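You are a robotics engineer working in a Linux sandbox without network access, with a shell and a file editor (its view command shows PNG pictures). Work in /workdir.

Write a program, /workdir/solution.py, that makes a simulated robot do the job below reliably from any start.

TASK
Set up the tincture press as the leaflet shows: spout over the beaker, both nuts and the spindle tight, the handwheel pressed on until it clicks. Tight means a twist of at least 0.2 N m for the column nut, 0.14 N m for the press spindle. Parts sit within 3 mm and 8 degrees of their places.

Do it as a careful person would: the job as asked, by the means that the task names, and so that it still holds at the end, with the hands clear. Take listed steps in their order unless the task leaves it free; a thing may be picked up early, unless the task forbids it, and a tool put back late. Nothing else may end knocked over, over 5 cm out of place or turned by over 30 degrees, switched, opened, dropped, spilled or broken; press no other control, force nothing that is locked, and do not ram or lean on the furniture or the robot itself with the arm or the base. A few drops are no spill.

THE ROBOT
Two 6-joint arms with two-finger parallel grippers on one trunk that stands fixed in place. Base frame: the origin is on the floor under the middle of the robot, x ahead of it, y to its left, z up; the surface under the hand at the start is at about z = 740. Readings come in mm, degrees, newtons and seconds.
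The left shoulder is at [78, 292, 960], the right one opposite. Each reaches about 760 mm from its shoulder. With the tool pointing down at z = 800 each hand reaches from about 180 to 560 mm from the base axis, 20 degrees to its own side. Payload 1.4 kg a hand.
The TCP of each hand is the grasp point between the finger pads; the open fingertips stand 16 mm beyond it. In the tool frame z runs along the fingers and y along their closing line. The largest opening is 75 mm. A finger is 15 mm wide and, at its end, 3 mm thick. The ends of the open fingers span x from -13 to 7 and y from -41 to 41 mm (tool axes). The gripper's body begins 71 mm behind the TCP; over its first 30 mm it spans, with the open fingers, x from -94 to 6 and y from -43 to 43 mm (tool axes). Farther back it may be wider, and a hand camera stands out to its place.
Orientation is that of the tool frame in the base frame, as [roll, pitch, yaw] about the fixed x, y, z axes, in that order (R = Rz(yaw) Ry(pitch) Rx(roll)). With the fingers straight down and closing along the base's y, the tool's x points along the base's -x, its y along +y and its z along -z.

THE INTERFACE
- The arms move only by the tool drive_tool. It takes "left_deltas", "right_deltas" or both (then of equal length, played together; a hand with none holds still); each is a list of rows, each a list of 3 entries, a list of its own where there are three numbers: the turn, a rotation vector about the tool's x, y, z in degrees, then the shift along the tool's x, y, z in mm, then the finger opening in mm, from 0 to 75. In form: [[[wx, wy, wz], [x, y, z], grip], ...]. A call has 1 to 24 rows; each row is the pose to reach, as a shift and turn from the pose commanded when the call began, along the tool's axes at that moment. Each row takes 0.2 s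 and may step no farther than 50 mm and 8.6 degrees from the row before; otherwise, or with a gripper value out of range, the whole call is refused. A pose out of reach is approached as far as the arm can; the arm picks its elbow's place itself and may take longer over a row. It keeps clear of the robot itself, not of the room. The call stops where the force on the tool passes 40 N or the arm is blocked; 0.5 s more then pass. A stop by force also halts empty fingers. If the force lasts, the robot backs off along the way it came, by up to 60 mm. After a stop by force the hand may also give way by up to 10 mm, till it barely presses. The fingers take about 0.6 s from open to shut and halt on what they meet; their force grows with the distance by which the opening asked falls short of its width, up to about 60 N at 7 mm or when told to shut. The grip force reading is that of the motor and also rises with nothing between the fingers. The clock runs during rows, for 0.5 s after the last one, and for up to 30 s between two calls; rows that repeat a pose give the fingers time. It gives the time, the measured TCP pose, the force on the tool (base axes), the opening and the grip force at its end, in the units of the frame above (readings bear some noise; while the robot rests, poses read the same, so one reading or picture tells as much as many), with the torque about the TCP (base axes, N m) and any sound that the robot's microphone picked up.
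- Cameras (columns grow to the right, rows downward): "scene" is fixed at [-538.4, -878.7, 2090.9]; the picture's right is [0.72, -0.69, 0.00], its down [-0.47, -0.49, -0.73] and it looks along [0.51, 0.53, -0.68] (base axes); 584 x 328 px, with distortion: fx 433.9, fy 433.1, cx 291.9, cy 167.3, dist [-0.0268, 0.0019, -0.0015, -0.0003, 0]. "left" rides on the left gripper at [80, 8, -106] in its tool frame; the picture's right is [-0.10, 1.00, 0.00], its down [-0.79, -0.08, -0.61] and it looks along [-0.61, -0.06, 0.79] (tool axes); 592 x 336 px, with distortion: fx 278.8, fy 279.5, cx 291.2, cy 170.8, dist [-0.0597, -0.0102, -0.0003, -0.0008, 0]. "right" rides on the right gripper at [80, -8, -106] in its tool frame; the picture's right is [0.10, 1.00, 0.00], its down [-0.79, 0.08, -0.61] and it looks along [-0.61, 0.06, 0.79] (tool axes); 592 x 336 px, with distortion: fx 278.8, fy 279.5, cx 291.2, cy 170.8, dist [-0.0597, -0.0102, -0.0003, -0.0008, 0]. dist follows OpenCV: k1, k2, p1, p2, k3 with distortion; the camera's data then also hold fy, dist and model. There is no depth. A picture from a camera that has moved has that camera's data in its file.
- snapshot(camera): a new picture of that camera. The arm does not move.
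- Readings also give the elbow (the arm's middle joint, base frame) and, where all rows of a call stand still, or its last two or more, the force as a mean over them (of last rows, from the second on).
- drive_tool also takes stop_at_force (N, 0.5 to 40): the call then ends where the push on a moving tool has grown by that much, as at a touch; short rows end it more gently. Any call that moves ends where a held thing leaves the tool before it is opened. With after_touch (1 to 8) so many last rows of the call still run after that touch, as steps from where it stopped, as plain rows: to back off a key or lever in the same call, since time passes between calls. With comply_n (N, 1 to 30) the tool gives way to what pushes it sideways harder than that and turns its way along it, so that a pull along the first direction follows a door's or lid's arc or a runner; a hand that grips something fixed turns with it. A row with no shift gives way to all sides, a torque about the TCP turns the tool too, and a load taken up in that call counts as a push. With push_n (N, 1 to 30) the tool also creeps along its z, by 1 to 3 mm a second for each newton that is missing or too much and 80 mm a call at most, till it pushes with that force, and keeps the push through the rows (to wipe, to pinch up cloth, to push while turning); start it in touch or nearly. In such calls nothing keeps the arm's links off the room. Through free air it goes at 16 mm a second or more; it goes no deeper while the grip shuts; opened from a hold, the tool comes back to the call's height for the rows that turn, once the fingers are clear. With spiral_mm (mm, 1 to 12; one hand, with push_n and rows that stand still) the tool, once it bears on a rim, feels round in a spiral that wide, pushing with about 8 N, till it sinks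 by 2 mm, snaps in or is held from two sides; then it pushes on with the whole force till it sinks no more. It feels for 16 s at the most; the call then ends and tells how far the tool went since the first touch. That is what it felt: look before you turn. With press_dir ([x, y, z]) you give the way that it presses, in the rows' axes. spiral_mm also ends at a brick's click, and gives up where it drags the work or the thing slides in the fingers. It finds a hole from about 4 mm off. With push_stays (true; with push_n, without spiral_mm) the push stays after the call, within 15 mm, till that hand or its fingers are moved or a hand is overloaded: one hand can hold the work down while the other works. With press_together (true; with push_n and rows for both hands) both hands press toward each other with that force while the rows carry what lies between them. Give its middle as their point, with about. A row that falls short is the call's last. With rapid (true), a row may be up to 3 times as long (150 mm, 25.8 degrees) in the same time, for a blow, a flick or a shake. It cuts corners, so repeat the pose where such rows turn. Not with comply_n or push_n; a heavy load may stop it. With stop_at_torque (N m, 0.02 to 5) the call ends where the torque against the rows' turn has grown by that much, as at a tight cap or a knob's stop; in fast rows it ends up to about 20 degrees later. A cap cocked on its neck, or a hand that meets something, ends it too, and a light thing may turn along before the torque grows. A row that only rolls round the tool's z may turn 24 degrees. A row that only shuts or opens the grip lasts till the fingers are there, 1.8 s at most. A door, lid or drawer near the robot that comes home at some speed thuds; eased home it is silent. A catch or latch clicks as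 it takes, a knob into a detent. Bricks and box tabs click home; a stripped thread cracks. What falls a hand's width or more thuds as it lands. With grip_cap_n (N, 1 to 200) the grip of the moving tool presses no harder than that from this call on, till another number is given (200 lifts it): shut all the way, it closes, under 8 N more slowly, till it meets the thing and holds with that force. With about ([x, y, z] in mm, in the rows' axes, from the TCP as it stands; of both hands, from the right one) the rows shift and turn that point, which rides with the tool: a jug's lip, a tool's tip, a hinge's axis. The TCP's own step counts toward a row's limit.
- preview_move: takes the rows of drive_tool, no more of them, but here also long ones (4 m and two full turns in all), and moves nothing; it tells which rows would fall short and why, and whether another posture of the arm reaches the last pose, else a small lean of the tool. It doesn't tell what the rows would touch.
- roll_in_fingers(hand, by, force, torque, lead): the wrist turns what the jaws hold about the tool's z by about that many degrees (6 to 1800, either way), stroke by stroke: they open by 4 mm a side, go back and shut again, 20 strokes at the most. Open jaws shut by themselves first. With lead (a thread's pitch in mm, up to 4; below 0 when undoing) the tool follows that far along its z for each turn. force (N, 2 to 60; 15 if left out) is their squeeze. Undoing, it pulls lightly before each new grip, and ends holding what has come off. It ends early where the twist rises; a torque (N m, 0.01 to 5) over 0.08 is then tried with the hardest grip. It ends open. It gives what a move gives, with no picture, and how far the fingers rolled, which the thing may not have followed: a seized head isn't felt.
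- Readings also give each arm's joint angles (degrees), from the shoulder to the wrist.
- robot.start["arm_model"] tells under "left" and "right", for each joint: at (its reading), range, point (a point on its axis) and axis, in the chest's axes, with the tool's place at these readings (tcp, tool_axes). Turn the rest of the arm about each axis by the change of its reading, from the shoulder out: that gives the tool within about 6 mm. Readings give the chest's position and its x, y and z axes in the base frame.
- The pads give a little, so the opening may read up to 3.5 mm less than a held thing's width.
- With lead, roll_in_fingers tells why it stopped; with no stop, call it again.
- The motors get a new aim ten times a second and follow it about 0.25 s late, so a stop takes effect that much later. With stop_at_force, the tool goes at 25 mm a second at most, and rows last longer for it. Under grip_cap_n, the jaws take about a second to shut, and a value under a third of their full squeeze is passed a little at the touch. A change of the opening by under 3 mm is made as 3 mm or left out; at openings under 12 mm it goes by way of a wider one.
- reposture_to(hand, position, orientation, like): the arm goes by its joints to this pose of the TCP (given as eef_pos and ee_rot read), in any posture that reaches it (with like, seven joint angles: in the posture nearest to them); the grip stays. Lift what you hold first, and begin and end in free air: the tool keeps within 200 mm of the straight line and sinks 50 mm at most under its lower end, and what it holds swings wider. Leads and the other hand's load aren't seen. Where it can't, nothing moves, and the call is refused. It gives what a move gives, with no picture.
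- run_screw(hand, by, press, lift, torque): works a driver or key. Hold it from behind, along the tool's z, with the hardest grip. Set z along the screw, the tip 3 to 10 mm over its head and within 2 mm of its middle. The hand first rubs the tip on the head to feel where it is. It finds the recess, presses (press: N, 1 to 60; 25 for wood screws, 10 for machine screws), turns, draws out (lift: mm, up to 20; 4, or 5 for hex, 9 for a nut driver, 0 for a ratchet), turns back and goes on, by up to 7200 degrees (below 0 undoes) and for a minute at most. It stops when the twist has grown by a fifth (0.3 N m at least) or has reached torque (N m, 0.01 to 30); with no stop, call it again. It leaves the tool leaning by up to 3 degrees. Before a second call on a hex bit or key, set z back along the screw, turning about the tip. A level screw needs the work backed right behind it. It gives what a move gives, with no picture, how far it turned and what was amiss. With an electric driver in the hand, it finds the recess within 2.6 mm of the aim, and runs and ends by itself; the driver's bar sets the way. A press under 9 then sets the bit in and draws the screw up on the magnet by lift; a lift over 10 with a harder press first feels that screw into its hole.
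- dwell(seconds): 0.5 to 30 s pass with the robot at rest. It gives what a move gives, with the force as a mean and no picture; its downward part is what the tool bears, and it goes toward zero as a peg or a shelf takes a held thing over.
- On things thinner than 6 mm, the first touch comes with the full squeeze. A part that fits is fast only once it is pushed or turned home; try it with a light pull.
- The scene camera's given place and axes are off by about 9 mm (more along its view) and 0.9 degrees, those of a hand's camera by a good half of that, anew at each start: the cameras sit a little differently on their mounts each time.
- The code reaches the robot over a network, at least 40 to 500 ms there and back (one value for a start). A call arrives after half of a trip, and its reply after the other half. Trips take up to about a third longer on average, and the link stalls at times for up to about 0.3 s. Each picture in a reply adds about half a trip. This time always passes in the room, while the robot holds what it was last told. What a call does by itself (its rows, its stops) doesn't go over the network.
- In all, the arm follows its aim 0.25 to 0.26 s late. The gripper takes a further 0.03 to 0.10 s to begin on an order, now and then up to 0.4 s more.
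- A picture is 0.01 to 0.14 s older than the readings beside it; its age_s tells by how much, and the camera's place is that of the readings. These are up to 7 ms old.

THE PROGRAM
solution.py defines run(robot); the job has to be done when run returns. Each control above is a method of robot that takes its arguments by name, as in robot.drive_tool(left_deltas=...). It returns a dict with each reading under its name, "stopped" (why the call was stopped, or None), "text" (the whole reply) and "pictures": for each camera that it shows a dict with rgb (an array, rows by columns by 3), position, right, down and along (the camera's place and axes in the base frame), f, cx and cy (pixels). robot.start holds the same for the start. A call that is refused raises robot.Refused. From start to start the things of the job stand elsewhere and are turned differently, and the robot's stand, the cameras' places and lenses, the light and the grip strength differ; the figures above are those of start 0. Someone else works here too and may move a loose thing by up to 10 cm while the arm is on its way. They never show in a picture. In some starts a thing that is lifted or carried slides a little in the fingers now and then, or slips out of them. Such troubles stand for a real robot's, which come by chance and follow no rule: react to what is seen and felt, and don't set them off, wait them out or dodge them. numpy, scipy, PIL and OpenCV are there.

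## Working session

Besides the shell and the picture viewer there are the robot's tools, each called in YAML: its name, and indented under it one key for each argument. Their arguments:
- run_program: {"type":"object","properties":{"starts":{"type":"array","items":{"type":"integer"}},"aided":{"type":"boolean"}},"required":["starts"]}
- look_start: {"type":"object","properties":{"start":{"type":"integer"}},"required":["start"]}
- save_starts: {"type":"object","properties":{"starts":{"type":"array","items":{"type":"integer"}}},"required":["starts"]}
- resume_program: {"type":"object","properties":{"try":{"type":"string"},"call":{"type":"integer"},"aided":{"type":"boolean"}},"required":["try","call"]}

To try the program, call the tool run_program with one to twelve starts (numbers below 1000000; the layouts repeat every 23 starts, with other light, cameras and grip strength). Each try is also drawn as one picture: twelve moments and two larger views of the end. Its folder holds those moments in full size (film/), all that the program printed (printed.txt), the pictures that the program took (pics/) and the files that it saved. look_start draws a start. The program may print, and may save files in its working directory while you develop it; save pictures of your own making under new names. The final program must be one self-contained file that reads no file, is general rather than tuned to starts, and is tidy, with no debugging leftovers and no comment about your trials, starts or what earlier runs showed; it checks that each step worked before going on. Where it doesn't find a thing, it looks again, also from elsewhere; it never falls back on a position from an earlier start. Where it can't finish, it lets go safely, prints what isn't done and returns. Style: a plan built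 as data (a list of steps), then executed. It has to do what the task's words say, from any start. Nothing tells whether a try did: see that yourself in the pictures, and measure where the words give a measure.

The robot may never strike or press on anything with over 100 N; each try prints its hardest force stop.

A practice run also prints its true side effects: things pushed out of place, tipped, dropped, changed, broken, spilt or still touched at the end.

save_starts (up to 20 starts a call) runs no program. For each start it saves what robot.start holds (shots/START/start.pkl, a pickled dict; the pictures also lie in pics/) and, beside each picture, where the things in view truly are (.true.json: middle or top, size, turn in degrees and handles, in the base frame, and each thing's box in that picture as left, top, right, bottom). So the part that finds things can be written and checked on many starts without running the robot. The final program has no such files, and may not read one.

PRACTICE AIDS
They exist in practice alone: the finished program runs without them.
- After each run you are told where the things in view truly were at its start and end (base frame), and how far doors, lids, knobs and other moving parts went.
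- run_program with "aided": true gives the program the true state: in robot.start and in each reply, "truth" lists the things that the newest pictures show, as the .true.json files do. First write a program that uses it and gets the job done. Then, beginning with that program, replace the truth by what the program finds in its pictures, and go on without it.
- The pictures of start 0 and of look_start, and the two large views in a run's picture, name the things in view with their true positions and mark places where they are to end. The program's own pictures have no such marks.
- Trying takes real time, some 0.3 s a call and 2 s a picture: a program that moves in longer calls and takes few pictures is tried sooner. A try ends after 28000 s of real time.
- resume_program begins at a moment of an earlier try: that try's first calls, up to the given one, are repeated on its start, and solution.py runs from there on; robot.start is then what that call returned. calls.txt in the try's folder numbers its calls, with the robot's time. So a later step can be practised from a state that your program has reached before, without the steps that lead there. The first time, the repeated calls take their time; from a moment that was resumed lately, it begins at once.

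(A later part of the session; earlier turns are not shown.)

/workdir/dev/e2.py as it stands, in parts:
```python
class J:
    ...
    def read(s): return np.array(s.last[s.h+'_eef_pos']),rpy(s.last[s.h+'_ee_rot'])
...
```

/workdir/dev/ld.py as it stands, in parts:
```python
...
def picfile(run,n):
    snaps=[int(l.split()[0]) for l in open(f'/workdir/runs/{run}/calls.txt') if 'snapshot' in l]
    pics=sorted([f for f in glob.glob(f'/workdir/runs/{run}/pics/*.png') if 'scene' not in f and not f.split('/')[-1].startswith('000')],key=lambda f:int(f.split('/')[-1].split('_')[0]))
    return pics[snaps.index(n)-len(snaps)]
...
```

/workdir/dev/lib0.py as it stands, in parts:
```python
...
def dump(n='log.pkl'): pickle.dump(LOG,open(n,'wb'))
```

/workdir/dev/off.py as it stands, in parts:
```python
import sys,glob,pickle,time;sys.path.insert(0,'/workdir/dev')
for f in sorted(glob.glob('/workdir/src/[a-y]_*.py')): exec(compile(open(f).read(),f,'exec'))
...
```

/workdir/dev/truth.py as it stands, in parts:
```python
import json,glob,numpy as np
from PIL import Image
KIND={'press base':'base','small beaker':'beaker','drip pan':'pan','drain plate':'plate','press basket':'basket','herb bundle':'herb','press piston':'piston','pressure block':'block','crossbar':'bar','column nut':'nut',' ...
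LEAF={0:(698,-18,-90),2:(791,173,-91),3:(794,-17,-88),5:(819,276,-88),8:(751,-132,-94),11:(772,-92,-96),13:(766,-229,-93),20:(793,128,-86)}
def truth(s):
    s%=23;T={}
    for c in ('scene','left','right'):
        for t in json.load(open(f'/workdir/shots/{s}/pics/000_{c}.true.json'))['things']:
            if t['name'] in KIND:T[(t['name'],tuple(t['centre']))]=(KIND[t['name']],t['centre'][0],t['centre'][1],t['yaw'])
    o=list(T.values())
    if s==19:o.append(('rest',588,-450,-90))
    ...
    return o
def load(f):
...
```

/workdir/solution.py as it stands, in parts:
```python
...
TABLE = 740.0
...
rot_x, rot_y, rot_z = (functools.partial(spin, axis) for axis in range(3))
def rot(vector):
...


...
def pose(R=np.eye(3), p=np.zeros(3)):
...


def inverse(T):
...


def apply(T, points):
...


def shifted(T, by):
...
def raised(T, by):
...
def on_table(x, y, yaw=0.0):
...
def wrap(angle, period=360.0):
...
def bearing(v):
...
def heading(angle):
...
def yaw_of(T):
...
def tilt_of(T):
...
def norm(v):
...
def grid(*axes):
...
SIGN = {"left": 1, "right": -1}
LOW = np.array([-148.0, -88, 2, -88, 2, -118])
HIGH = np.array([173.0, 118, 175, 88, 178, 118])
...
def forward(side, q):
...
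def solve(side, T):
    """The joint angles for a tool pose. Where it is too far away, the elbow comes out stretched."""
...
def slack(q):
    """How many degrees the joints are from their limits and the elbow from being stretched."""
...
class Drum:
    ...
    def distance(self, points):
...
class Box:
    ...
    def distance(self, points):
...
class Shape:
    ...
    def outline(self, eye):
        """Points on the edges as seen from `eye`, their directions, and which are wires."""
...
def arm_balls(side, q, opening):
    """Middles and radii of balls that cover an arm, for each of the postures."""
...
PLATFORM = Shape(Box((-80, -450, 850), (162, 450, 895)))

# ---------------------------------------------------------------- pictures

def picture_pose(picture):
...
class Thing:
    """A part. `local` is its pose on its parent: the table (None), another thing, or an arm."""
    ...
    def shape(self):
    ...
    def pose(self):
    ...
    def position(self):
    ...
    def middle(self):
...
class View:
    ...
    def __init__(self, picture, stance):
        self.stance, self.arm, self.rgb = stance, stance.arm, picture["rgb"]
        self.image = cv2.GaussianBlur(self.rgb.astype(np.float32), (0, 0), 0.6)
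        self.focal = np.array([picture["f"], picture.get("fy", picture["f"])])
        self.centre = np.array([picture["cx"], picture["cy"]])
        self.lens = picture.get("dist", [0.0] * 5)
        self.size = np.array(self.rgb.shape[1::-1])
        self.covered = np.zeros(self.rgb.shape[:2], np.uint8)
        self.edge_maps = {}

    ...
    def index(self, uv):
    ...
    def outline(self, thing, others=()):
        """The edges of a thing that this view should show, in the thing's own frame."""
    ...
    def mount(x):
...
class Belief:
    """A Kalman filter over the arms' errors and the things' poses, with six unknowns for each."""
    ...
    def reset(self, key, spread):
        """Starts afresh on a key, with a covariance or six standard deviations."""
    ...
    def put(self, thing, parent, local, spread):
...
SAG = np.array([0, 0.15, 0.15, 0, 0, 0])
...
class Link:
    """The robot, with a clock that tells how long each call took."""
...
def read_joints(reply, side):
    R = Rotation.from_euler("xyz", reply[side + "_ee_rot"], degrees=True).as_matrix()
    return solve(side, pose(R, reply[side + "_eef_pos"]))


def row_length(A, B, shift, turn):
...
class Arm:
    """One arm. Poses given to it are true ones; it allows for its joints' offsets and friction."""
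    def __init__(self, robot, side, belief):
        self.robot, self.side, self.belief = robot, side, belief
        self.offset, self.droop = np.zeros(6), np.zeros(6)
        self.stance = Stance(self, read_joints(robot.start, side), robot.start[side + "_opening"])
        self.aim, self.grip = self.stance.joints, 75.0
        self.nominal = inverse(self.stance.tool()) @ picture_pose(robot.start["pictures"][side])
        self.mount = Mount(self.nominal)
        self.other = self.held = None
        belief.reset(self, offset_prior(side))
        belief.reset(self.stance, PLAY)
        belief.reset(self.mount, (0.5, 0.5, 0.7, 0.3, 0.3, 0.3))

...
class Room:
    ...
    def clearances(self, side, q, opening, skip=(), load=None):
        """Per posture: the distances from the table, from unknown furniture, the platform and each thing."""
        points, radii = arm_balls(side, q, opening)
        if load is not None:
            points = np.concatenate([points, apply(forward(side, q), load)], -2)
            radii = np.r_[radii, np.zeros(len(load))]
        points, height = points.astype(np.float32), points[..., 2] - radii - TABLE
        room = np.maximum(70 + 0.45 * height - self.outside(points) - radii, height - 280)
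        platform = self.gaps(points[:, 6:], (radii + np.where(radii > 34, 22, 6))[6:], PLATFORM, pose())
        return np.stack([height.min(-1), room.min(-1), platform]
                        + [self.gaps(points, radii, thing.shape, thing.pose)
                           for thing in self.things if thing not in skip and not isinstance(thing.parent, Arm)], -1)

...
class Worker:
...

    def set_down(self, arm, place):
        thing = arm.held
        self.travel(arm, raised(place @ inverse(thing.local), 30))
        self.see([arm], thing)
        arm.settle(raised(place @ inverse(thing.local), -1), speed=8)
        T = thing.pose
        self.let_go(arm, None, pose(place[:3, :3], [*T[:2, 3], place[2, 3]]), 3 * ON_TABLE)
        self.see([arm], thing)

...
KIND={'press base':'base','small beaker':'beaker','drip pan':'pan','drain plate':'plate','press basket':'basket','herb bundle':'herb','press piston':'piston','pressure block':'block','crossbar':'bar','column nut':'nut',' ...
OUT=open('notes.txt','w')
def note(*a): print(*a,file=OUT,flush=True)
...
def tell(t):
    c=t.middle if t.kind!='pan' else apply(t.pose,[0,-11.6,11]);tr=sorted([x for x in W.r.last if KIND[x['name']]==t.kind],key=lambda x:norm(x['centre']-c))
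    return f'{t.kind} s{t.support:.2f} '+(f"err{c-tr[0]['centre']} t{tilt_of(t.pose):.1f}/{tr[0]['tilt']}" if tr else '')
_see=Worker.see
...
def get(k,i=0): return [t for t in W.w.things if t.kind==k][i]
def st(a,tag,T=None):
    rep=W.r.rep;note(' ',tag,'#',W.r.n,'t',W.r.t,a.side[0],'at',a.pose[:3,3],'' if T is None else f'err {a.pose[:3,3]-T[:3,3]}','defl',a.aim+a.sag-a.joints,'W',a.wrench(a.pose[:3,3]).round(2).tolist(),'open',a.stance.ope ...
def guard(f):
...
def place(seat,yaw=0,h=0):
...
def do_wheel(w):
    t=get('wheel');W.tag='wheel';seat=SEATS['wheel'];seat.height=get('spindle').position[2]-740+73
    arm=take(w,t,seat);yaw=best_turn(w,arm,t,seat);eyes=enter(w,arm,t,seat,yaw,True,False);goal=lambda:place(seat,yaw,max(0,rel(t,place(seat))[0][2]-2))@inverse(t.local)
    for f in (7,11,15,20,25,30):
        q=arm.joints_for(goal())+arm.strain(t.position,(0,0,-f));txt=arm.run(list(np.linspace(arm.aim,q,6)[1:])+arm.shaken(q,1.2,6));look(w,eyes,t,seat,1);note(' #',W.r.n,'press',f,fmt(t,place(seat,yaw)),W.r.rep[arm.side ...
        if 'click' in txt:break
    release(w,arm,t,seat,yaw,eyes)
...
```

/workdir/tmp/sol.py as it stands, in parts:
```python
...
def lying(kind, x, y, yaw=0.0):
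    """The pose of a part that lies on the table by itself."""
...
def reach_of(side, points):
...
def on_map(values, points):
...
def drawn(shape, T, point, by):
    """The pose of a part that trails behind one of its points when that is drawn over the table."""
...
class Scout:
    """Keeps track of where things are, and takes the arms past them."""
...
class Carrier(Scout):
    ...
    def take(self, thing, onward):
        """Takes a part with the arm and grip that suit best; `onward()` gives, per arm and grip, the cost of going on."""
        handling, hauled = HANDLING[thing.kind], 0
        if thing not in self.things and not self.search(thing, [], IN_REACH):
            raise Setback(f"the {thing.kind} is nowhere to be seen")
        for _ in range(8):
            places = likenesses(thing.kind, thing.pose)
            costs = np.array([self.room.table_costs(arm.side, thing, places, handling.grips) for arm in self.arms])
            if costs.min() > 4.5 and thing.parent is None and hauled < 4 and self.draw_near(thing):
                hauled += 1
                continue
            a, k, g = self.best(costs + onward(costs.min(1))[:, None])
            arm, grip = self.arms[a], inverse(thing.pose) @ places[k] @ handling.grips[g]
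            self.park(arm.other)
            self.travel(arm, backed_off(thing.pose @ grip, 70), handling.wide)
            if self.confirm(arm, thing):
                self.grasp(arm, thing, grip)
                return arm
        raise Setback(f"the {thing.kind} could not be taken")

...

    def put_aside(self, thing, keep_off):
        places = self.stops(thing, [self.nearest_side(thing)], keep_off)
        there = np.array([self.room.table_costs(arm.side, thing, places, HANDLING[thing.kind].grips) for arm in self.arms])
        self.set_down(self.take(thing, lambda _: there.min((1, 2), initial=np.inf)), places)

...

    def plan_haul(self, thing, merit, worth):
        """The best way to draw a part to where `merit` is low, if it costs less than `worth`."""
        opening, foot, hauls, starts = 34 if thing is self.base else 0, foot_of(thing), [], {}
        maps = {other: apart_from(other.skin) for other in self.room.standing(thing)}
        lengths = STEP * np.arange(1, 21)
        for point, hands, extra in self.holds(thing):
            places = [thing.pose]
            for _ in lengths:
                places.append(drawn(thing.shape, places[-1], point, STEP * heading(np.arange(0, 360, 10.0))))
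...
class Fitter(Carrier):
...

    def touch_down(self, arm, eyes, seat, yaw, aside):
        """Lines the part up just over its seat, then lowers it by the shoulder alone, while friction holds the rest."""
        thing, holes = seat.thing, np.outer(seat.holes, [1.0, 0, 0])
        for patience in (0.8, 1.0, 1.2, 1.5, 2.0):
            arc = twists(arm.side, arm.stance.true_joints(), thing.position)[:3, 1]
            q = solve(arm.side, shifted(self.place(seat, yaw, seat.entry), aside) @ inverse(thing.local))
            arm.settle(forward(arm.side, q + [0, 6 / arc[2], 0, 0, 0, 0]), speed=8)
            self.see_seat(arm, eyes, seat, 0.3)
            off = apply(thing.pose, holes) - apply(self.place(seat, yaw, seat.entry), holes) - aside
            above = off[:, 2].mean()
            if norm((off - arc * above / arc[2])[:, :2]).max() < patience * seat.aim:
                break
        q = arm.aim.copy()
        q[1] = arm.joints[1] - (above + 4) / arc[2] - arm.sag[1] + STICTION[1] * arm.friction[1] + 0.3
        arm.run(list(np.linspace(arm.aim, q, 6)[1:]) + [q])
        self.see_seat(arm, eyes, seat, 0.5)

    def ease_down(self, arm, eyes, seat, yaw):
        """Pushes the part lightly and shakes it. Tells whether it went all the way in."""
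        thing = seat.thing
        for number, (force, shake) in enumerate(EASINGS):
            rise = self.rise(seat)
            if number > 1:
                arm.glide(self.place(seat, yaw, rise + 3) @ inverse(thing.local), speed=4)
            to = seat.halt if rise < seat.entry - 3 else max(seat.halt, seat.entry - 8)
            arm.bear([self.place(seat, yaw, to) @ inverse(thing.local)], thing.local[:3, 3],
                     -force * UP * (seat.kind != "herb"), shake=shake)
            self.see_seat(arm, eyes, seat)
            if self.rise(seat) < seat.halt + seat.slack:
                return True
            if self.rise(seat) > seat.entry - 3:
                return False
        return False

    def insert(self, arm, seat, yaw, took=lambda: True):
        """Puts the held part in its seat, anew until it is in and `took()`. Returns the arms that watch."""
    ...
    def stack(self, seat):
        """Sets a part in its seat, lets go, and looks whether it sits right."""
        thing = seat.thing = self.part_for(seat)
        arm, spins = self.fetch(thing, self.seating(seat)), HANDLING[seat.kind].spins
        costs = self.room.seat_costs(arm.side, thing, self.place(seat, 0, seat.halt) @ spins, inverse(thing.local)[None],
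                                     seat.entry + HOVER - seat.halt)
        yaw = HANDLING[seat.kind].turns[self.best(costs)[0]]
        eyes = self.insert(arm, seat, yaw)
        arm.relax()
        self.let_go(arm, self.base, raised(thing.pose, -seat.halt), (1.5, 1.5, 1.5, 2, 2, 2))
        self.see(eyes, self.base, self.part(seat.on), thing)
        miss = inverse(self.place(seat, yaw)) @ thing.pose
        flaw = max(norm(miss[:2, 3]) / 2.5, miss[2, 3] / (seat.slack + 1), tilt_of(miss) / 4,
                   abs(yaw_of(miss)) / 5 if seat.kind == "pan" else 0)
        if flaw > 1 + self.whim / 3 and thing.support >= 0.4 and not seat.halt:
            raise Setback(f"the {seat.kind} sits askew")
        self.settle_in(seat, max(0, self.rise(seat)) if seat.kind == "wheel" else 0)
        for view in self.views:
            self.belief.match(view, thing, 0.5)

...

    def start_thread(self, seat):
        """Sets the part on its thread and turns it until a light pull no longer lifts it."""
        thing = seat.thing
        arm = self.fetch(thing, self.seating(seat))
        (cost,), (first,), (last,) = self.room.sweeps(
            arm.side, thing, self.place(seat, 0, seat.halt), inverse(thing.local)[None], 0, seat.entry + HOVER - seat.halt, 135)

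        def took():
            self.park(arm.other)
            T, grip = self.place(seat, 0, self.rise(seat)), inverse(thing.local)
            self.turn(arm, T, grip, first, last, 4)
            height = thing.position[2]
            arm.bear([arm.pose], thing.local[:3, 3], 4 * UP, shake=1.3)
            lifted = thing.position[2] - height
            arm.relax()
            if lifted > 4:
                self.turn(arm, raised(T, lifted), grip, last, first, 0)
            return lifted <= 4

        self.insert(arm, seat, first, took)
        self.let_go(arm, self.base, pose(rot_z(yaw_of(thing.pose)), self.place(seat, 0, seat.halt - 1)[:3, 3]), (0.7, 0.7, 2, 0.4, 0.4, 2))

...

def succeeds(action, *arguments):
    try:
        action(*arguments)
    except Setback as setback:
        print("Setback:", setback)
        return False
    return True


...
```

```bash
cd /workdir && mkdir -p old/dev_ctx5 && cp dev/exp.py dev/mock.py dev/ld.py old/dev_ctx5/ && cat > dev/exp.py <<'EOF'


import pickle,traceback,time,os
np.set_printoptions(precision=1,suppress=True,linewidth=250)
KIND={'press base':'base','small beaker':'beaker','drip pan':'pan','drain plate':'plate','press basket':'basket','herb bundle':'herb','press piston':'piston','pressure block':'block','crossbar':'bar','column nut':'nut','press spindle':'spindle','handwheel':'wheel','screw rest':'rest'}
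OUT=open('notes.txt','w')
class W: tag='';w=None;r=None;depth=0;keep=True;steps=None;resume=None
def note(*a): print(f'{W.r.n:4d} {W.r.t:4.0f}'+' '*W.depth,*a,file=OUT,flush=True)
class Spy:
    def __init__(s,r): s.r=r;s.start=r.start;s.Refused=r.Refused;s.n=0;s.t=0;s.last=[];s.rep=r.start;s.see(r.start)
    def see(s,rep):
        tr=rep.get('truth') or []
        if isinstance(tr,dict):tr=tr.get('things',[])
        s.last=[t for t in tr if t['name'] in KIND] or s.last
    def __getattr__(s,name):
        def f(**k):
            rep=getattr(s.r,name)(**k);s.n+=1;s.see(rep);s.t=rep.get('time_s',s.t)
            if name!='snapshot':s.rep=rep
            extra=[l for l in rep['text'].split('\n') if l and not l.startswith(('left','right','time_s','chest'))]
            if extra and name!='snapshot':note('#',name,' | '.join(extra)[:300])
            return rep
        return f
class Pk(pickle.Pickler):
    def persistent_id(s,o):
        if isinstance(o,type) and globals().get(o.__name__) is o:return ('c',o.__name__)
        if isinstance(o,Link):return ('l',o.clicks)
    def reducer_override(s,o):
        if isinstance(o,View):return (object.__new__,(View,),{k:v for k,v in vars(o).items() if k not in('rgb','image','covered','edge_maps')})
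        if isinstance(o,np.ndarray) and o.dtype==np.float32 and o.size>30000:return (np.float32,(o.astype(np.float16),))
        return NotImplemented
class Up(pickle.Unpickler):
    def persistent_load(s,p):
        if p[0]=='c':return globals()[p[1]]
        if s.link is not None:s.link.clicks=p[1]
        return s.link
def keep(name):
    if W.keep:
        with open(name,'wb') as f:Pk(f,4).dump(dict(w=W.w,n=W.r.n,truth=W.r.last,tag=W.tag,seats=getattr(W,'seats',None)))
def tell(t):
    c=t.middle if t.kind!='pan' else apply(t.pose,np.array([0,-11.6,11]));tr=sorted([x for x in W.r.last if KIND[x['name']]==t.kind],key=lambda x:norm(x['centre']-c))
    return f'{t.kind} s{t.support:.2f} '+(f"e{(c-tr[0]['centre']).round().astype(int)} z{tr[0]['centre'][2]-740:.0f} t{tilt_of(t.pose):.0f}/{tr[0]['tilt']}" if tr else f'{t.middle.round()}')
def brief(o):
    if isinstance(o,Arm):return o.side[0].upper()
    if isinstance(o,(Thing,Seat)):return o.kind
    if isinstance(o,(bool,np.bool_,int,str)):return str(o)
    if isinstance(o,float):return f'{o:.1f}'
    if isinstance(o,Haul):return f'haul c{o.cost:.1f} {brief(o.arm)} pt{o.point} pitch{180-tilt_of(o.hand):.0f} to{o.path[-1][:2,3].round()} way{[t.kind for t in o.in_the_way]}'
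    if isinstance(o,np.ndarray) and o.size<=3:return str(o)
    if isinstance(o,np.ndarray) and o.shape==(4,4):return f'{o[:3,3].round()}p{180-tilt_of(o):.0f}'
    if isinstance(o,(list,tuple)) and len(o)<4:return '('+' '.join(map(brief,o))+')'
    return '.'
def traced(cls,name,after=None,before=True):
    f=getattr(cls,name)
    def g(self,*a,**k):
        if before:note(name,*map(brief,a))
        W.depth+=1
        try:r=f(self,*a,**k)
        finally:W.depth-=1
        if after:note('>',name,after(self,r,*a))
        return r
    setattr(cls,name,g)
def rel(w,seat):
    D=inverse(w.place(seat))@seat.thing.pose;return f'rel{D[:3,3]} tilt{tilt_of(D):.1f} yaw{yaw_of(D):.0f} '+tell(seat.thing)
def lagof(a):return f'lag{a.aim+a.sag-a.joints}'
_look=Arm.look
def look(self):
    v=_look(self);v.n=W.r.n;return v
Arm.look=look
_see=Scout.see
def see(self,arms,*wanted,**k):
    r=_see(self,arms,*wanted,**k);keep(f's{W.r.n:04d}.pkl');note('see',*[a.side[0] for a in arms],*[tell(t) for t in dict.fromkeys(wanted)]);return r
Scout.see=see
traced(Scout,'survey',lambda w,r:[a.offset for a in w.arms].__repr__().replace('array','')+' '+'; '.join(tell(t) for t in w.things))
traced(Scout,'search',lambda w,r,t,*a:f'{r} '+tell(t));traced(Scout,'examine');traced(Scout,'confirm',lambda w,r,a,t:f'{r} '+tell(t),False)
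traced(Carrier,'grasp',lambda w,r,a,t,g:f'local{t.local[:3,3]} open{a.opening} pitch{180-tilt_of(a.pose):.0f} '+tell(t))
for n in 'take','set_down','put_aside','draw_near','let_go':traced(Carrier,n)
traced(Carrier,'plan_haul',lambda w,r,*a:brief(r),False);traced(Carrier,'drag',lambda w,r,a,t,*x:tell(t)+f' at{t.middle.round()} yaw{yaw_of(t.pose):.0f}')
traced(Fitter,'insert',lambda w,r,a,s,*x:f'reach{reach_of(a.side,s.thing.position):.0f} pitch{180-tilt_of(a.pose):.0f}')
traced(Fitter,'touch_down',lambda w,r,a,e,s,*x:rel(w,s),False);traced(Fitter,'ease_down',lambda w,r,a,e,s,*x:f'{r} '+rel(w,s)+' '+lagof(a),False)
traced(Fitter,'settle_in',None,False);traced(Fitter,'stack',lambda w,r,s:rel(w,s),False)
traced(Fitter,'stroke',lambda w,r,a,s,T,g,f,l:f'{f-l:.0f} lag {r} '+rel(w,s),False);traced(Fitter,'recover');traced(Fitter,'start_thread')
def succeeds(action,*arguments):
    try:action(*arguments)
    except Setback as e:
        note('SETBACK',e,[f.name for f in traceback.extract_tb(e.__traceback__) if f.name not in('g','succeeds')]);return False
    return True
_carry=carry_out
def carry_out(fitter,step):
    W.w=fitter;k=W.plan.index(step)
    if W.steps is not None and k not in W.steps:return True
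    W.tag=next((a.kind for a in step.arguments if isinstance(a,Seat)),step.action.__name__);keep(f'step{k:02d}.pkl');note('STEP',k,step.says);ok=_carry(fitter,step);note('DONE' if ok else 'FAILED',k,W.tag);return ok
_plan=make_plan
def make_plan():
    W.plan=_plan();W.seats=[s.arguments[0] for s in W.plan if s.arguments and isinstance(s.arguments[0],Seat)];return W.plan
_run=run
def run(robot):
    W.r=Spy(robot)
    try:
        if W.resume is None:_run(W.r)
        else:
            u=Up(open(W.resume,'rb'));u.link=Link(W.r);d=u.load();W.r.n=d['n'];make_plan()
            for s,o in zip(W.seats,d['seats']):s.thing=o.thing
            all(carry_out(d['w'],s) or not s.needed for s in W.plan[int(W.resume[-6:-4]):])
    except Exception:note(traceback.format_exc());print('EXC')
    note('END cpu',round(time.process_time()))
EOF
cat > dev/mock.py <<'EOF'
# kinematic stand-in for the robot: python dev/mock.py LAYOUT; runs solution.py in tmp/mock/LAYOUT
import os;os.environ['OPENBLAS_NUM_THREADS']=os.environ['OMP_NUM_THREADS']='1'
import sys,pickle,time,types,numpy as np,cv2;cv2.setNumThreads(1);sys.path.insert(0,'/workdir/dev')
from truth import truth,KIND
L=int(sys.argv[1]);d=f'/workdir/tmp/mock/{L}';os.makedirs(d,exist_ok=True);os.chdir(d)
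S=types.ModuleType('S');sys.modules['S']=S;exec(compile(open(os.environ.get('SOL','/workdir/tmp/dev.py')).read(),'/workdir/tmp/dev.py','exec'),S.__dict__);globals().update({k:v for k,v in S.__dict__.items() if k[0]!='_' and k not in('KIND','d','S','L')})
NAME={v:k for k,v in KIND.items()};rng=np.random.default_rng(L)
HOME=dict(beaker=[(0,-45.5,20)],pan=[(0,22,62)],plate=[(0,22,65)],basket=[(0,22,65)],herb=[(0,22,75)],piston=[(0,22,123)],block=[(0,22,148)],bar=[(0,22,178.5)],nut=[(72,22,196.3),(-72,22,196.3)],spindle=[(0,22,163.5)],wheel=[(0,22,239)])
import warnings;warnings.simplefilter('ignore',UserWarning)
ENTRY=dict(beaker=4,pan=6,plate=12,basket=12,herb=60,piston=12,block=5,bar=26.5,nut=8.7,spindle=37,wheel=10)
class Mock:
    class Refused(Exception):pass
    def __init__(s):
        s.start=pickle.load(open(f'/workdir/shots/{L%23}/start.pkl','rb'));s.t=0;s.n=0;s.pics=0;s.q={h:read_joints(s.start,h) for h in SIGN};s.cmd={h:forward(h,s.q[h]) for h in SIGN};s.op={h:75. for h in SIGN};s.held={h:None for h in SIGN};s.things=[];s.said=set();s.cpu=time.process_time();s.on={};s.poke=None;s.snapped=False
        s.mount={h:inverse(s.cmd[h])@picture_pose(s.start['pictures'][h]) for h in SIGN}
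        for k,x,y,yaw in truth(L):
            if k=='leaflet':continue
            T=on_table(x,y,yaw)
            if k=='pan':T=T@pose(p=[0,11.6,0])
            if k=='spindle':T=lying(k,x,y,yaw)
            s.things.append(Thing(k,T))
        s.base=[t for t in s.things if t.kind=='base'][0];s.start['truth']=s.truth();s.victim=rng.choice([t for t in s.things if t.kind in HOME]) if L>=23 else None
    def truth(s):
        o=[]
        for t in s.things:
            T=t.pose;c=apply(T,np.array([0,-11.6,11.])) if t.kind=='pan' else t.middle;o.append(dict(name=NAME[t.kind],centre=c.round().tolist(),yaw=round(float(bearing(-T[:3,2]) if t.kind=='spindle' and tilt_of(T)>45 else yaw_of(T))),tilt=round(float(tilt_of(T)))))
        return o
    def say(s,key,*a):
        if key not in s.said:s.said.add(key);S.note('MOCK',*key,*a)
    def reply(s,text=''):
        r=dict(stopped=None,text=text,time_s=s.t,truth=s.truth())
        for h in SIGN:T=forward(h,s.q[h]);r.update({h+'_eef_pos':T[:3,3].tolist(),h+'_ee_rot':Rotation.from_matrix(T[:3,:3]).as_euler('xyz',degrees=True).tolist(),h+'_opening':s.op[h],h+'_grasp_force':0,h+'_torque':[0,0,0],h+'_ft_force':[0,0,0]})
        return r
    def tick(s,dt):s.n+=1;c=time.process_time();s.t+=dt+c-s.cpu;s.cpu=c
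    def snapshot(s,camera):
        s.tick(.4);s.pics+=1;p=dict(s.start['pictures'][camera])
        if camera!='scene':C=forward(camera,s.q[camera])@s.mount[camera];p.update(position=C[:3,3],right=C[:3,0],down=C[:3,1],along=C[:3,2])
        return dict(pictures={camera:p},text='',stopped=None,truth=s.truth())
    def reposture_to(s,hand,position,orientation,like=None):
        s.tick(1);s.go(hand,pose(Rotation.from_euler('xyz',orientation,degrees=True).as_matrix(),position),s.op[hand] if not s.held[hand] else 0);return s.reply()
    def home(s,t):
        p=apply(inverse(s.base.pose),t.position)
        return next((np.array(x) for x in HOME.get(t.kind,[]) if norm(p[:2]-x[:2])<5),None)
    def go(s,h,T,grip):
        s.cmd[h]=T;q=solve(h,T)
        if slack(q)<-6.5:s.say(('beyond reach',h,s.n//5),q.round())
        s.q[h]=np.clip(q,LOW,HIGH)+SAG;H=forward(h,s.q[h]);text='';t=s.held[h][0] if s.held[h] else None
        v=s.victim
        if v is not None and s.n>25 and norm(H[:3,3]-v.middle)<160 and W.tag==v.kind:
            s.victim=None
            for _ in range(99):
                N=shifted(v.pose,rng.uniform(60,100)*heading(rng.uniform(0,360)));P=apply(N,v.shape.skin)
                if on_map(W.w.room.off_table,P).max()<10 and all(o.shape.distance(apply(inverse(o.pose),P)).min()>15 for o in s.things if o is not v):v.local=N;S.note('SOMEONE',v.kind);break
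        if t is not None:
            _,local,width=s.held[h];N=H@local;x=s.home(t)
            if t is s.base:
                c=apply(inverse(local),np.array([0,0,5.]));a=apply(t.pose,c);b=apply(H,np.array([0,0,5.]));t.local=drawn(t.shape,t.pose,c,(b-a)*[1,1,0])
            elif t.kind in('nut','spindle') and x is not None and t.position[2]-TABLE-x[2]<(8.8 if t.kind=='nut' else 20.5) and (t in s.on or N[2,3]<t.position[2]):
                z=s.on.setdefault(t,8.7 if t.kind=='nut' else 20);a=wrap(yaw_of(N)-yaw_of(t.pose));z2=z+a/360*(4 if t.kind=='nut' else 10);B=s.base.pose
                s.on[t]=max(z2,0);P=pose(rot_z(yaw_of(N)),apply(B,x+[0,0,s.on[t]]));s.q[h]=solve(h,P@pose(rot_z(6. if z<=0 else 0))@inverse(local));t.parent=s.base;t.local=inverse(B)@P
            else:
                floor=TABLE-apply(N,t.shape.skin)[:,2].min()
                if x is not None and t.position[2]>TABLE+10 and N[2,3]<TABLE+x[2]+ENTRY[t.kind]:
                    floor=TABLE+x[2]-N[2,3];N=pose(rot_z(yaw_of(N)),apply(s.base.pose,x+[0,0,max(0,-floor)]));s.q[h]=solve(h,N@inverse(local))
                elif floor>0:N=raised(N,floor);s.q[h]=solve(h,N@inverse(local))
                t.parent=None;t.local=N
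            if grip>width+1:
                s.held[h]=None;x=s.home(t)
                if t is s.base or t in s.on:pass
                elif x is not None:t.local=pose(rot_z(yaw_of(inverse(s.base.pose)@t.pose)),x);t.parent=s.base
                else:
                    fall=apply(t.pose,t.shape.skin)[:,2].min()-TABLE
                    if fall>8:s.say(('DROPPED',t.kind,s.n),round(fall))
                    t.local=raised(t.pose,-fall) if t.kind=='spindle' else on_table(*t.position[:2],yaw_of(t.pose))
        elif s.op[h]<1:
            tips=apply(H,grid([-8.,0,7],[-3,0,3],[16]));low=tips[tips[:,2]<tips[:,2].min()+.5].mean(0)
            if s.poke and s.poke[0]==h:
                _,t,pt=s.poke;top=apply(t.pose,pt)
                if low[2]>top[2]+1.5:s.poke=None
                else:
                    s.q[h]=solve(h,raised(H,top[2]-low[2]))
                    if t.parent is None:t.local=drawn(t.shape,t.pose,pt,(low-top)*[1,1,0])
                    elif top[2]-low[2]>12 and not s.snapped:s.snapped=True;text='heard: snap\n'
            else:
                for t in s.things:
                    for pt in np.array(TOUCH_POINTS.get(t.kind,()),float):
                        if norm(apply(t.pose,pt)-low)<6 and low[2]<apply(t.pose,pt)[2]+1.5:s.poke=(h,t,pt)
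        if s.held[h] is None:
            if grip<s.op[h]-.5:
                ys=np.arange(-s.op[h]/2,s.op[h]/2,.25);pad=np.array([[[x,y,z] for y in ys] for x,z in((0,12),(0,4),(-8,4),(-3,-4),(5,8),(-8,12))])
                for t in sorted(s.things,key=lambda t:t.kind in('base','bar')):
                    hit=ys[(t.shape.distance(apply(inverse(t.pose)@H,pad.reshape(-1,3)))<.1).reshape(6,-1).any(0)]
                    if len(hit) and hit[-1]-hit[0]>grip:
                        grip=hit[-1]-hit[0];s.held[h]=(t,shifted(inverse(H)@t.pose,[0,-(hit[0]+hit[-1])/2*(t.parent is None and t is not s.base),0]),grip);break
            s.op[h]=grip
        P,R=arm_balls(h,s.q[h],s.op[h]);o=[k for k in SIGN if k!=h][0];P2,R2=arm_balls(o,s.q[o],s.op[o]);a,b=R>5,R2>5;tag=W.tag
        gap=(norm(P[a][:,None]-P2[b])-R[a][:,None]-R2[b]).min()
        if gap<58:s.say(('arms near',tag),round(gap))
        gap=(PLATFORM.distance(P[6:])-R[6:]-np.where(R[6:]>34,16,0)).min()
        if gap<0:s.say(('platform',tag),round(gap))
        for t in s.things:
            if not(s.held[h] and t is s.held[h][0]) and not(s.poke and s.poke[1] is t) and (gap:=(t.shape.distance(apply(inverse(t.pose),P))-R).min())<-1.5 and t.kind!=tag:s.say(('touch',t.kind,tag),round(gap,1))
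            m=s.held[h][0] if s.held[h] else s.poke[1] if s.poke else None
            if m and t is not m and t.parent is None and t is not s.base and (t.shape.distance(apply(inverse(t.pose)@m.pose,m.shape.skin)).min()<0 or m.shape.distance(apply(inverse(m.pose),t.skin)).min()<0):s.say(('load hits',t.kind,tag))
        return text
    def drive_tool(s,left_deltas=None,right_deltas=None,**k):
        rows={h:r for h,r in(('left',left_deltas),('right',right_deltas)) if r};C={h:s.cmd[h] for h in rows};n=len(next(iter(rows.values())));assert 1<=n<=24;text=''
        for i in range(n):
            for h,r in rows.items():
                T=C[h]@pose(rot(r[i][0]),r[i][1]);assert row_length(s.cmd[h],T,50,8.6)<=1 and 0<=r[i][2]<=75,'row too long';text+=s.go(h,T,r[i][2])
        s.tick(.2*n+.75);return s.reply(text)
M=Mock()
def adopt(thing,c):
    T=c.pose
    if thing.kind not in('base','bar','pan','rest'):z=thing.pose[:3,2];a=np.cross(z,T[:3,2]);T=pose(rot(np.degrees(a))@thing.pose[:3,:3],T[:3,3])
    elif thing.kind=='bar' and T[:3,0]@thing.pose[:3,0]<0:T=T@pose(rot_z(180))
    return T
def match(self,view,thing,needed=.4,guesses=None):
    if len(view.outline(thing,self.things)[0])<14:return 0.
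    c=min([t for t in M.things if t.kind==thing.kind],key=lambda t:norm(t.middle-thing.middle))
    if norm(c.middle-thing.middle)>(14 if thing.kind!='herb' else 25):return .1
    T=adopt(thing,c);thing.local=T if thing.parent is None else inverse(thing.parent.pose)@T;self.reset(thing,np.full(6,.3));return .8
def pick_out(belief,views,thing,allowed):
    for c in M.things:
        if c.kind==thing.kind and c.parent is None and on_map(allowed,c.middle) and not any(o is not thing and o.kind==c.kind and norm(o.middle-c.middle)<15 for o in belief.things) and any(len(v.outline(c,M.things)[0])>=14 for v in views):
            belief.put(thing,None,c.pose if thing not in belief.things or thing.kind=='spindle' else adopt(thing,c),np.full(6,.3));thing.support=.8;return True,[]
    return False,[]
S.Belief.match=match;S.find_mount=lambda views,nominal:nominal;S.line_up=S.table_tone=lambda *a:None;S.pick_out=pick_out;W.keep=bool(os.environ.get('KEEP'))
if os.environ.get('PROF'):
    import cProfile,pstats;pr=cProfile.Profile();pr.runcall(S.run,M);pstats.Stats(pr).sort_stats('cumtime').print_stats(45)
else:S.run(M)
print(f'L{L} t {M.t:.0f} calls {M.n} pics {M.pics} cpu {time.process_time():.0f} not home:',[t.kind for t in M.things if t.kind in HOME and (t.parent is None or M.on.get(t,0)>0)],'' if M.snapped else 'no snap')
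EOF
cat > mk.sh <<'EOF'
# dev build: tmp/dev.py; with "s" as first argument also solution.py
cat src/[a-y]_*.py dev/exp.py > tmp/dev.py; python -m py_compile tmp/dev.py
if [ "$1" = s ]; then shift; cat tmp/dev.py $(for f in "$@"; do echo dev/$f.py; done) > solution.py; python -m py_compile solution.py; fi
EOF
cat > dev/mk2.sh <<'EOF'
# usage: mk2.sh L ... ; runs mocks two at a time
sh mk.sh
printf '%s\n' "$@" | xargs -P2 -I{} sh -c 'python dev/mock.py {} > tmp/m{}.txt 2>&1'
for a in "$@"; do tail -${N:-3} tmp/m$a.txt; grep -h "FAIL\|SETB\|Error\|MOCK\|^  File" tmp/mock/$a/notes.txt | tail -${K:-8} | cut -c1-170; done
EOF
time sh dev/mk2.sh 0 1
```

```text
Not done: press the handwheel on until it clicks
L0 t 1417 calls 656 pics 206 cpu 57 not home: ['nut', 'nut', 'spindle'] no snap
 571 1164 SETBACK the wheel did not click ['press_on']
 590 1221 SETBACK the wheel did not click ['press_on']
 611 1286 SETBACK the wheel did not click ['press_on']
 631 1348 SETBACK the wheel did not click ['press_on']
 645 1388 MOCK touch nut wheel -1.7
 647 1396 MOCK touch base wheel -1.7
 651 1408 SETBACK the wheel did not click ['press_on']
 655 1414 FAILED 14 wheel
Not done: press the handwheel on until it clicks
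L1 t 1313 calls 622 pics 206 cpu 54 not home: ['nut', 'nut', 'spindle'] no snap
 531 1045 MOCK touch block wheel -4.6
 535 1060 MOCK touch piston wheel -6.2
 539 1071 SETBACK the wheel did not click ['press_on']
 558 1128 SETBACK the wheel did not click ['press_on']
 577 1185 SETBACK the wheel did not click ['press_on']
 597 1245 SETBACK the wheel did not click ['press_on']
 617 1304 SETBACK the wheel did not click ['press_on']
 621 1310 FAILED 14 wheel
real	0m57.263s
user	1m49.960s
sys	0m0.872s
```

```bash
cd /workdir && grep -v " see " tmp/mock/0/notes.txt | cut -c1-190 | awk 'NR<30 || /STEP 1[1-4]/,0' | head -110
```

```text
   0    0 STEP 0 find the parts
   0    0 survey
  17   17 > survey [([0., 0., 0., 0., 0., 0.]), ([0., 0., 0., 0., 0., 0.])] block s0.80 e[0 0 0] z12 t0/0; plate s0.80 e[0 0 0] z5 t0/0; herb s0.80 e[0 0 0] z24 t0/0; wheel s0.80 e[0 0 0] z9
  17   17 DONE 0 g
  17   17 STEP 1 draw the base near
  17   17 > plan_haul .
  17   17 DONE 1 place_base
  17   17 STEP 2 stand the beaker in the brass ring
  17   17  take beaker .
  20   25    search beaker (.) .
  20   25    > search True beaker s0.80 e[0 0 0] z20 t0/0
  20   25   > confirm True beaker s0.80 e[0 0 0] z20 t0/0
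  20   25   grasp L beaker [-6.  3. 35.]p40
  28   37   > grasp local[17.4 -0.  30.8] open40.0 pitch40 beaker s0.80 e[0 0 0] z73 t0/0
  28   37  insert L beaker 300.0
  36   54   > touch_down rel[ 0. -0.  0.] tilt0.0 yaw-60 beaker s0.80 e[0 0 0] z40 t0/0
  38   58   > ease_down True rel[ 0.  0. -0.] tilt0.0 yaw-60 beaker s0.80 e[0 0 0] z40 t0/0 lag[-0.   0.9  0.6  2.2  0.1 -0.1]
  38   58  > insert reach446 pitch40
  39   59  let_go L base [501. 233. 760.]p180 .
  42   63 > stack rel[0. 0. 0.] tilt0.0 yaw-60 beaker s0.80 e[0 0 0] z40 t0/0
  42   63 DONE 2 beaker
  42   63 STEP 3 set the drip pan in the steel ring, its spout over the beaker
  42   63  take pan .
  44   68    search pan (.) .
  44   68    > search True pan s0.80 e[0 0 0] z11 t0/0
  44   68   > confirm True pan s0.80 e[0 0 0] z11 t0/0
  44   68   grasp L pan [-29.  24.  24.]p40
  52   80   > grasp local[10.5 36.9 22.2] open2.25 pitch40 pan s0.80 e[0 0 0] z59 t0/0
  52   80  insert L pan 0
  60   98   > touch_down rel[-0. -0.  0.] tilt0.0 yaw-0 pan s0.80 e[0 0 0] z73 t0/0
  62  102   > ease_down True rel[ 0. -0.  0.] tilt0.0 yaw1 pan s0.80 e[0 0 0] z73 t0/0 lag[-0.1  0.8  0.5  2.4  0.1 -0.2]
  62  102  > insert reach379 pitch40
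  63  103  let_go L base [436. 252. 802.]p180 .
  66  107 > stack rel[ 0. -0.  0.] tilt0.0 yaw1 pan s0.80 e[0 0 0] z73 t0/0
  66  107 DONE 3 pan
  66  107 STEP 4 lay the drain plate on the pan's pin
  66  107  take plate .
  68  112    search plate (.) .
  68  112    > search True plate s0.80 e[0 0 0] z5 t0/0
  68  112   > confirm True plate s0.80 e[0 0 0] z5 t0/0
  68  112   grasp L plate [ 5.  2. 19.]p40
  76  124   > grasp local[ 8.  -0.  18.4] open52.5 pitch40 plate s0.80 e[0 0 0] z58 t1/1
  76  124  insert L plate 75.0
  84  141   > touch_down rel[ 0. -0.  0.] tilt0.0 yaw75 plate s0.80 e[0 0 0] z70 t0/0
  86  145   > ease_down True rel[ 0. -0.  0.] tilt0.0 yaw75 plate s0.80 e[0 0 0] z70 t0/0 lag[0.  0.8 0.6 2.2 0.1 0. ]
  86  145  > insert reach379 pitch40
  87  146  let_go L base [436. 252. 805.]p180 .
  90  149 > stack rel[ 0. -0.  0.] tilt0.0 yaw75 plate s0.80 e[0 0 0] z70 t0/0
  90  149 DONE 4 plate
  90  149 STEP 5 stand the basket round the plate
  90  149  take basket .
  92  155    search basket (.) .
  92  155    > search True basket s0.80 e[0 0 0] z35 t0/0
  92  155   > confirm True basket s0.80 e[0 0 0] z35 t0/0
  92  155   grasp L basket [ 2. -4. 62.]p20
 100  168   > grasp local[16.7  0.  60.4] open58.0 pitch20 basket s0.80 e[0 0 0] z89 t1/1
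 100  168  insert L basket 210.0
 108  183   > touch_down rel[ 0. -0.  0.] tilt0.0 yaw-150 basket s0.80 e[0 0 0] z100 t0/0
 110  187   > ease_down True rel[0. 0. 0.] tilt0.0 yaw-150 basket s0.80 e[0 0 0] z100 t0/0 lag[ 0.   0.8  0.6  0.5 -0.3  0.1]
 110  187  > insert reach379 pitch20
 111  188  let_go L base [436. 252. 805.]p180 .
 114  192 > stack rel[ 0. -0.  0.] tilt0.0 yaw-150 basket s0.80 e[0 0 0] z100 t0/0
 114  192 DONE 5 basket
 114  192 STEP 6 put the herb bundle in the basket
 114  192  take herb .
 117  201    search herb (.) .
 117  201    > search True herb s0.80 e[0 0 0] z24 t0/0
 117  201   > confirm True herb s0.80 e[0 0 0] z24 t0/0
 117  201   grasp R herb [-7. -0. 49.]p55
 125  213   > grasp local[35.9  0.  33.9] open47.0 pitch56 herb s0.80 e[0 0 0] z75 t1/1
 125  213  set_down R . .
 129  223   let_go R . [236. -16. 740.]p180 .
 132  227  take herb .
 135  237    search herb (.) .
 135  237    > search True herb s0.80 e[0 0 0] z24 t0/0
 135  237   > confirm True herb s0.80 e[0 0 0] z24 t0/0
 135  237   grasp L herb [ 3. -4. 51.]p35
 143  249   > grasp local[24.9 -0.  45. ] open47.5 pitch35 herb s0.80 e[0 0 0] z79 t1/1
 143  249  insert L herb 142.5
 149  262   > touch_down rel[-0.  -0.  47.2] tilt0.0 yaw143 herb s0.80 e[0 0 0] z146 t0/0
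 151  267   > ease_down True rel[-0.   0.  29.4] tilt0.0 yaw142 herb s0.80 e[0 0 0] z128 t0/0 lag[ 0.   0.   0.1 -0.1  0.   0. ]
 151  267  > insert reach379 pitch35
 152  268  let_go L base [436. 252. 816.]p180 .
 155  272 > stack rel[ 0. -0.  0.] tilt0.0 yaw142 herb s0.80 e[0 0 0] z99 t0/0
 155  272 DONE 6 herb
 155  272 STEP 7 put the piston in the basket
 155  272  take piston .
 157  276    search piston (.) .
 157  276    > search True piston s0.80 e[0 0 0] z15 t0/0
 157  276   > confirm True piston s0.80 e[0 0 0] z15 t0/0
 157  276   grasp L piston [ 4.  1. 32.]p15
 165  288   > grasp local[ 4.2  0.  32.3] open21.5 pitch15 piston s0.80 e[0 0 0] z69 t1/1
 165  288  insert L piston 75.0
 173  302   > touch_down rel[0. 0. 0.] tilt0.0 yaw75 piston s0.80 e[0 0 0] z138 t0/0
 175  306   > ease_down True rel[ 0. -0.  0.] tilt0.0 yaw75 piston s0.80 e[0 0 0] z138 t0/0 lag[0.  0.8 0.6 0.4 0.  0. ]
 175  306  > insert reach379 pitch15
 176  308  let_go L base [436. 252. 863.]p180 .
 179  311 > stack rel[ 0. -0.  0.] tilt0.0 yaw75 piston s0.80 e[0 0 0] z138 t0/0
 179  311 DONE 7 piston
 179  311 STEP 8 set the pressure block on the piston
 179  311  take block .
 181  315    search block (.) .
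 181  315    > search True block s0.80 e[0 0 0] z12 t0/0
 181  315   > confirm True block s0.80 e[0 0 0] z12 t0/0
 181  315   grasp L block [-5.  1. 23.]p20
 189  328   > grasp local[ 3.3  0.  23.7] open44.0 pitch20 block s0.80 e[0 0 0] z67 t0/0
 189  328  insert L block 285.0
 197  342   > touch_down rel[-0.  0.  0.] tilt0.0 yaw-75 block s0.80 e[0 0 0] z160 t0/0
 199  346   > ease_down True rel[0. 0. 0.] tilt0.0 yaw-75 block s0.80 e[0 0 0] z160 t0/0 lag[-0.   0.8  0.6  0.8  0.1 -0. ]
 199  346  > insert reach379 pitch20
```

```bash
cd /workdir && grep -v " see \|search\|confirm" tmp/mock/0/notes.txt | cut -c1-150 | awk '/STEP 12/,0' | grep -v "let_go" | head -75
```

```text
 347  655 STEP 12 tighten the second column nut
 347  655 start_thread nut
 347  655  take nut .
 349  661   grasp L nut [-3. -5. 20.]p35
 357  673   > grasp local[ 6.8 -0.  19.8] open27.5 pitch35 nut s0.80 e[0 0 0] z61 t0/0
 357  673  insert L nut 210.0 .
 370  693   > touch_down rel[0.  0.  8.7] tilt0.0 yaw-150 nut s0.80 e[0 0 0] z212 t0/0
 373  697   > ease_down True rel[0.  0.  8.7] tilt0.0 yaw-150 nut s0.80 e[0 0 0] z212 t0/0 lag[ 0.   0.9  0.7  1.  -0.8  0.3]
 377  711  > insert reach393 pitch35
 388  742 > stroke 210 lag -0.23380137258279152 rel[-0.  0.  7.] tilt0.0 yaw75 nut s0.00 e[0 0 2] z208 t0/0
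 396  764 > stroke 210 lag -0.23986262699534075 rel[-0.   0.   6.3] tilt0.0 yaw75 nut s0.00 e[0 0 4] z206 t0/0
 404  785 > stroke 210 lag -0.25092161545936714 rel[-0.   0.   5.5] tilt0.0 yaw75 nut s0.00 e[0 0 6] z203 t0/0
 412  807 > stroke 210 lag 5.7442466171246025 rel[-0.   0.   4.8] tilt0.0 yaw75 nut s0.00 e[0 0 5] z203 t0/0
 420  829 > stroke 210 lag 5.748575691134891 rel[-0.   0.   4.1] tilt0.0 yaw75 nut s0.00 e[0 0 4] z203 t0/0
 424  838 DONE 12 nut
 424  838 STEP 13 screw the spindle in tight
 424  838 start_thread spindle
 424  838  take spindle .
 427  848   grasp R spindle [-8. -0. 71.]p82
 435  859   > grasp local[-68.9   0.   16.8] open25.0 pitch2 spindle s0.80 e[0 0 0] z72 t84/84
 435  859  set_down R . .
 442  876  take spindle .
 445  883   grasp R spindle [-7. -0. 72.]p45
 453  895   > grasp local[45.7 -0.  55.7] open25.5 pitch39 spindle s0.80 e[0 0 0] z69 t84/84
 453  895  insert R spindle 45.0 .
 470  928   > touch_down rel[-0.   0.  26.2] tilt0.0 yaw45 spindle s0.80 e[0 0 0] z232 t0/0
 473  932   > ease_down True rel[ 0.  0. 20.] tilt0.0 yaw45 spindle s0.80 e[0 0 0] z226 t0/0 lag[-0.1  0.9  0.4  1.6  1.1 -0.6]
 477  948  > insert reach322 pitch45
 485  968 > stroke 128 lag -0.46062168652056945 rel[ 0.   0.  16.5] tilt0.0 yaw-83 spindle s0.80 e[0 0 4] z219 t0/0
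 490  980 > stroke 128 lag -0.4413502273843348 rel[ 0.   0.  14.7] tilt0.0 yaw-83 spindle s0.00 e[0 0 6] z215 t0/0
 495  993 > stroke 128 lag -0.44501094856173423 rel[ 0.   0.  12.9] tilt0.0 yaw-83 spindle s0.00 e[0 0 7] z212 t0/0
 500 1005 > stroke 128 lag -0.4681306231018193 rel[ 0.   0.  11.1] tilt0.0 yaw-83 spindle s0.00 e[0 0 9] z208 t0/0
 504 1012 SETBACK the jaws missed the spindle ['screw_on', 'stroke']
 504 1012 recover
 515 1039 > stroke 135 lag 5.513779609141495 rel[0.  0.  2.2] tilt0.0 yaw-83 spindle s0.80 e[0 0 2] z206 t0/0
 520 1051 > stroke 135 lag 5.515571608276427 rel[0.  0.  0.2] tilt0.0 yaw-83 spindle s0.80 e[0 0 0] z206 t0/0
 523 1058 DONE 13 spindle
 523 1058 STEP 14 press the handwheel on until it clicks
 523 1058  take wheel .
 526 1065   grasp R wheel [-4. -4. 22.]p35
 534 1077   > grasp local[ 7.6  0.  21.7] open57.0 pitch35 wheel s0.80 e[0 0 0] z60 t0/0
 534 1077  insert R wheel 307.5
 547 1098   > touch_down rel[0.  0.  2.3] tilt0.0 yaw-53 wheel s0.80 e[0 0 0] z248 t0/0
 550 1103   > ease_down True rel[0.  0.  2.3] tilt0.0 yaw-53 wheel s0.80 e[0 0 0] z248 t0/0 lag[-0.   0.6  1.3  1.3 -0.1 -0. ]
 550 1103  > insert reach322 pitch35
 555 1108 > stack rel[0.  0.  2.3] tilt0.0 yaw-53 wheel s0.80 e[0 0 0] z248 t0/0
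 559 1121 MOCK touch spindle wheel -3.7
 562 1133 MOCK touch bar wheel -7.9
 565 1145 MOCK touch block wheel -10.8
 567 1153 MOCK touch piston wheel -6.8
 571 1164 SETBACK the wheel did not click ['press_on']
 571 1164 recover
 590 1221 SETBACK the wheel did not click ['press_on']
 590 1221 recover
 611 1286 SETBACK the wheel did not click ['press_on']
 611 1286 recover
 631 1348 SETBACK the wheel did not click ['press_on']
 631 1348 recover
 645 1388 MOCK touch nut wheel -1.7
 647 1396 MOCK touch base wheel -1.7
 651 1408 SETBACK the wheel did not click ['press_on']
 651 1408 recover
 655 1414 FAILED 14 wheel
 656 1417 END cpu 57
```

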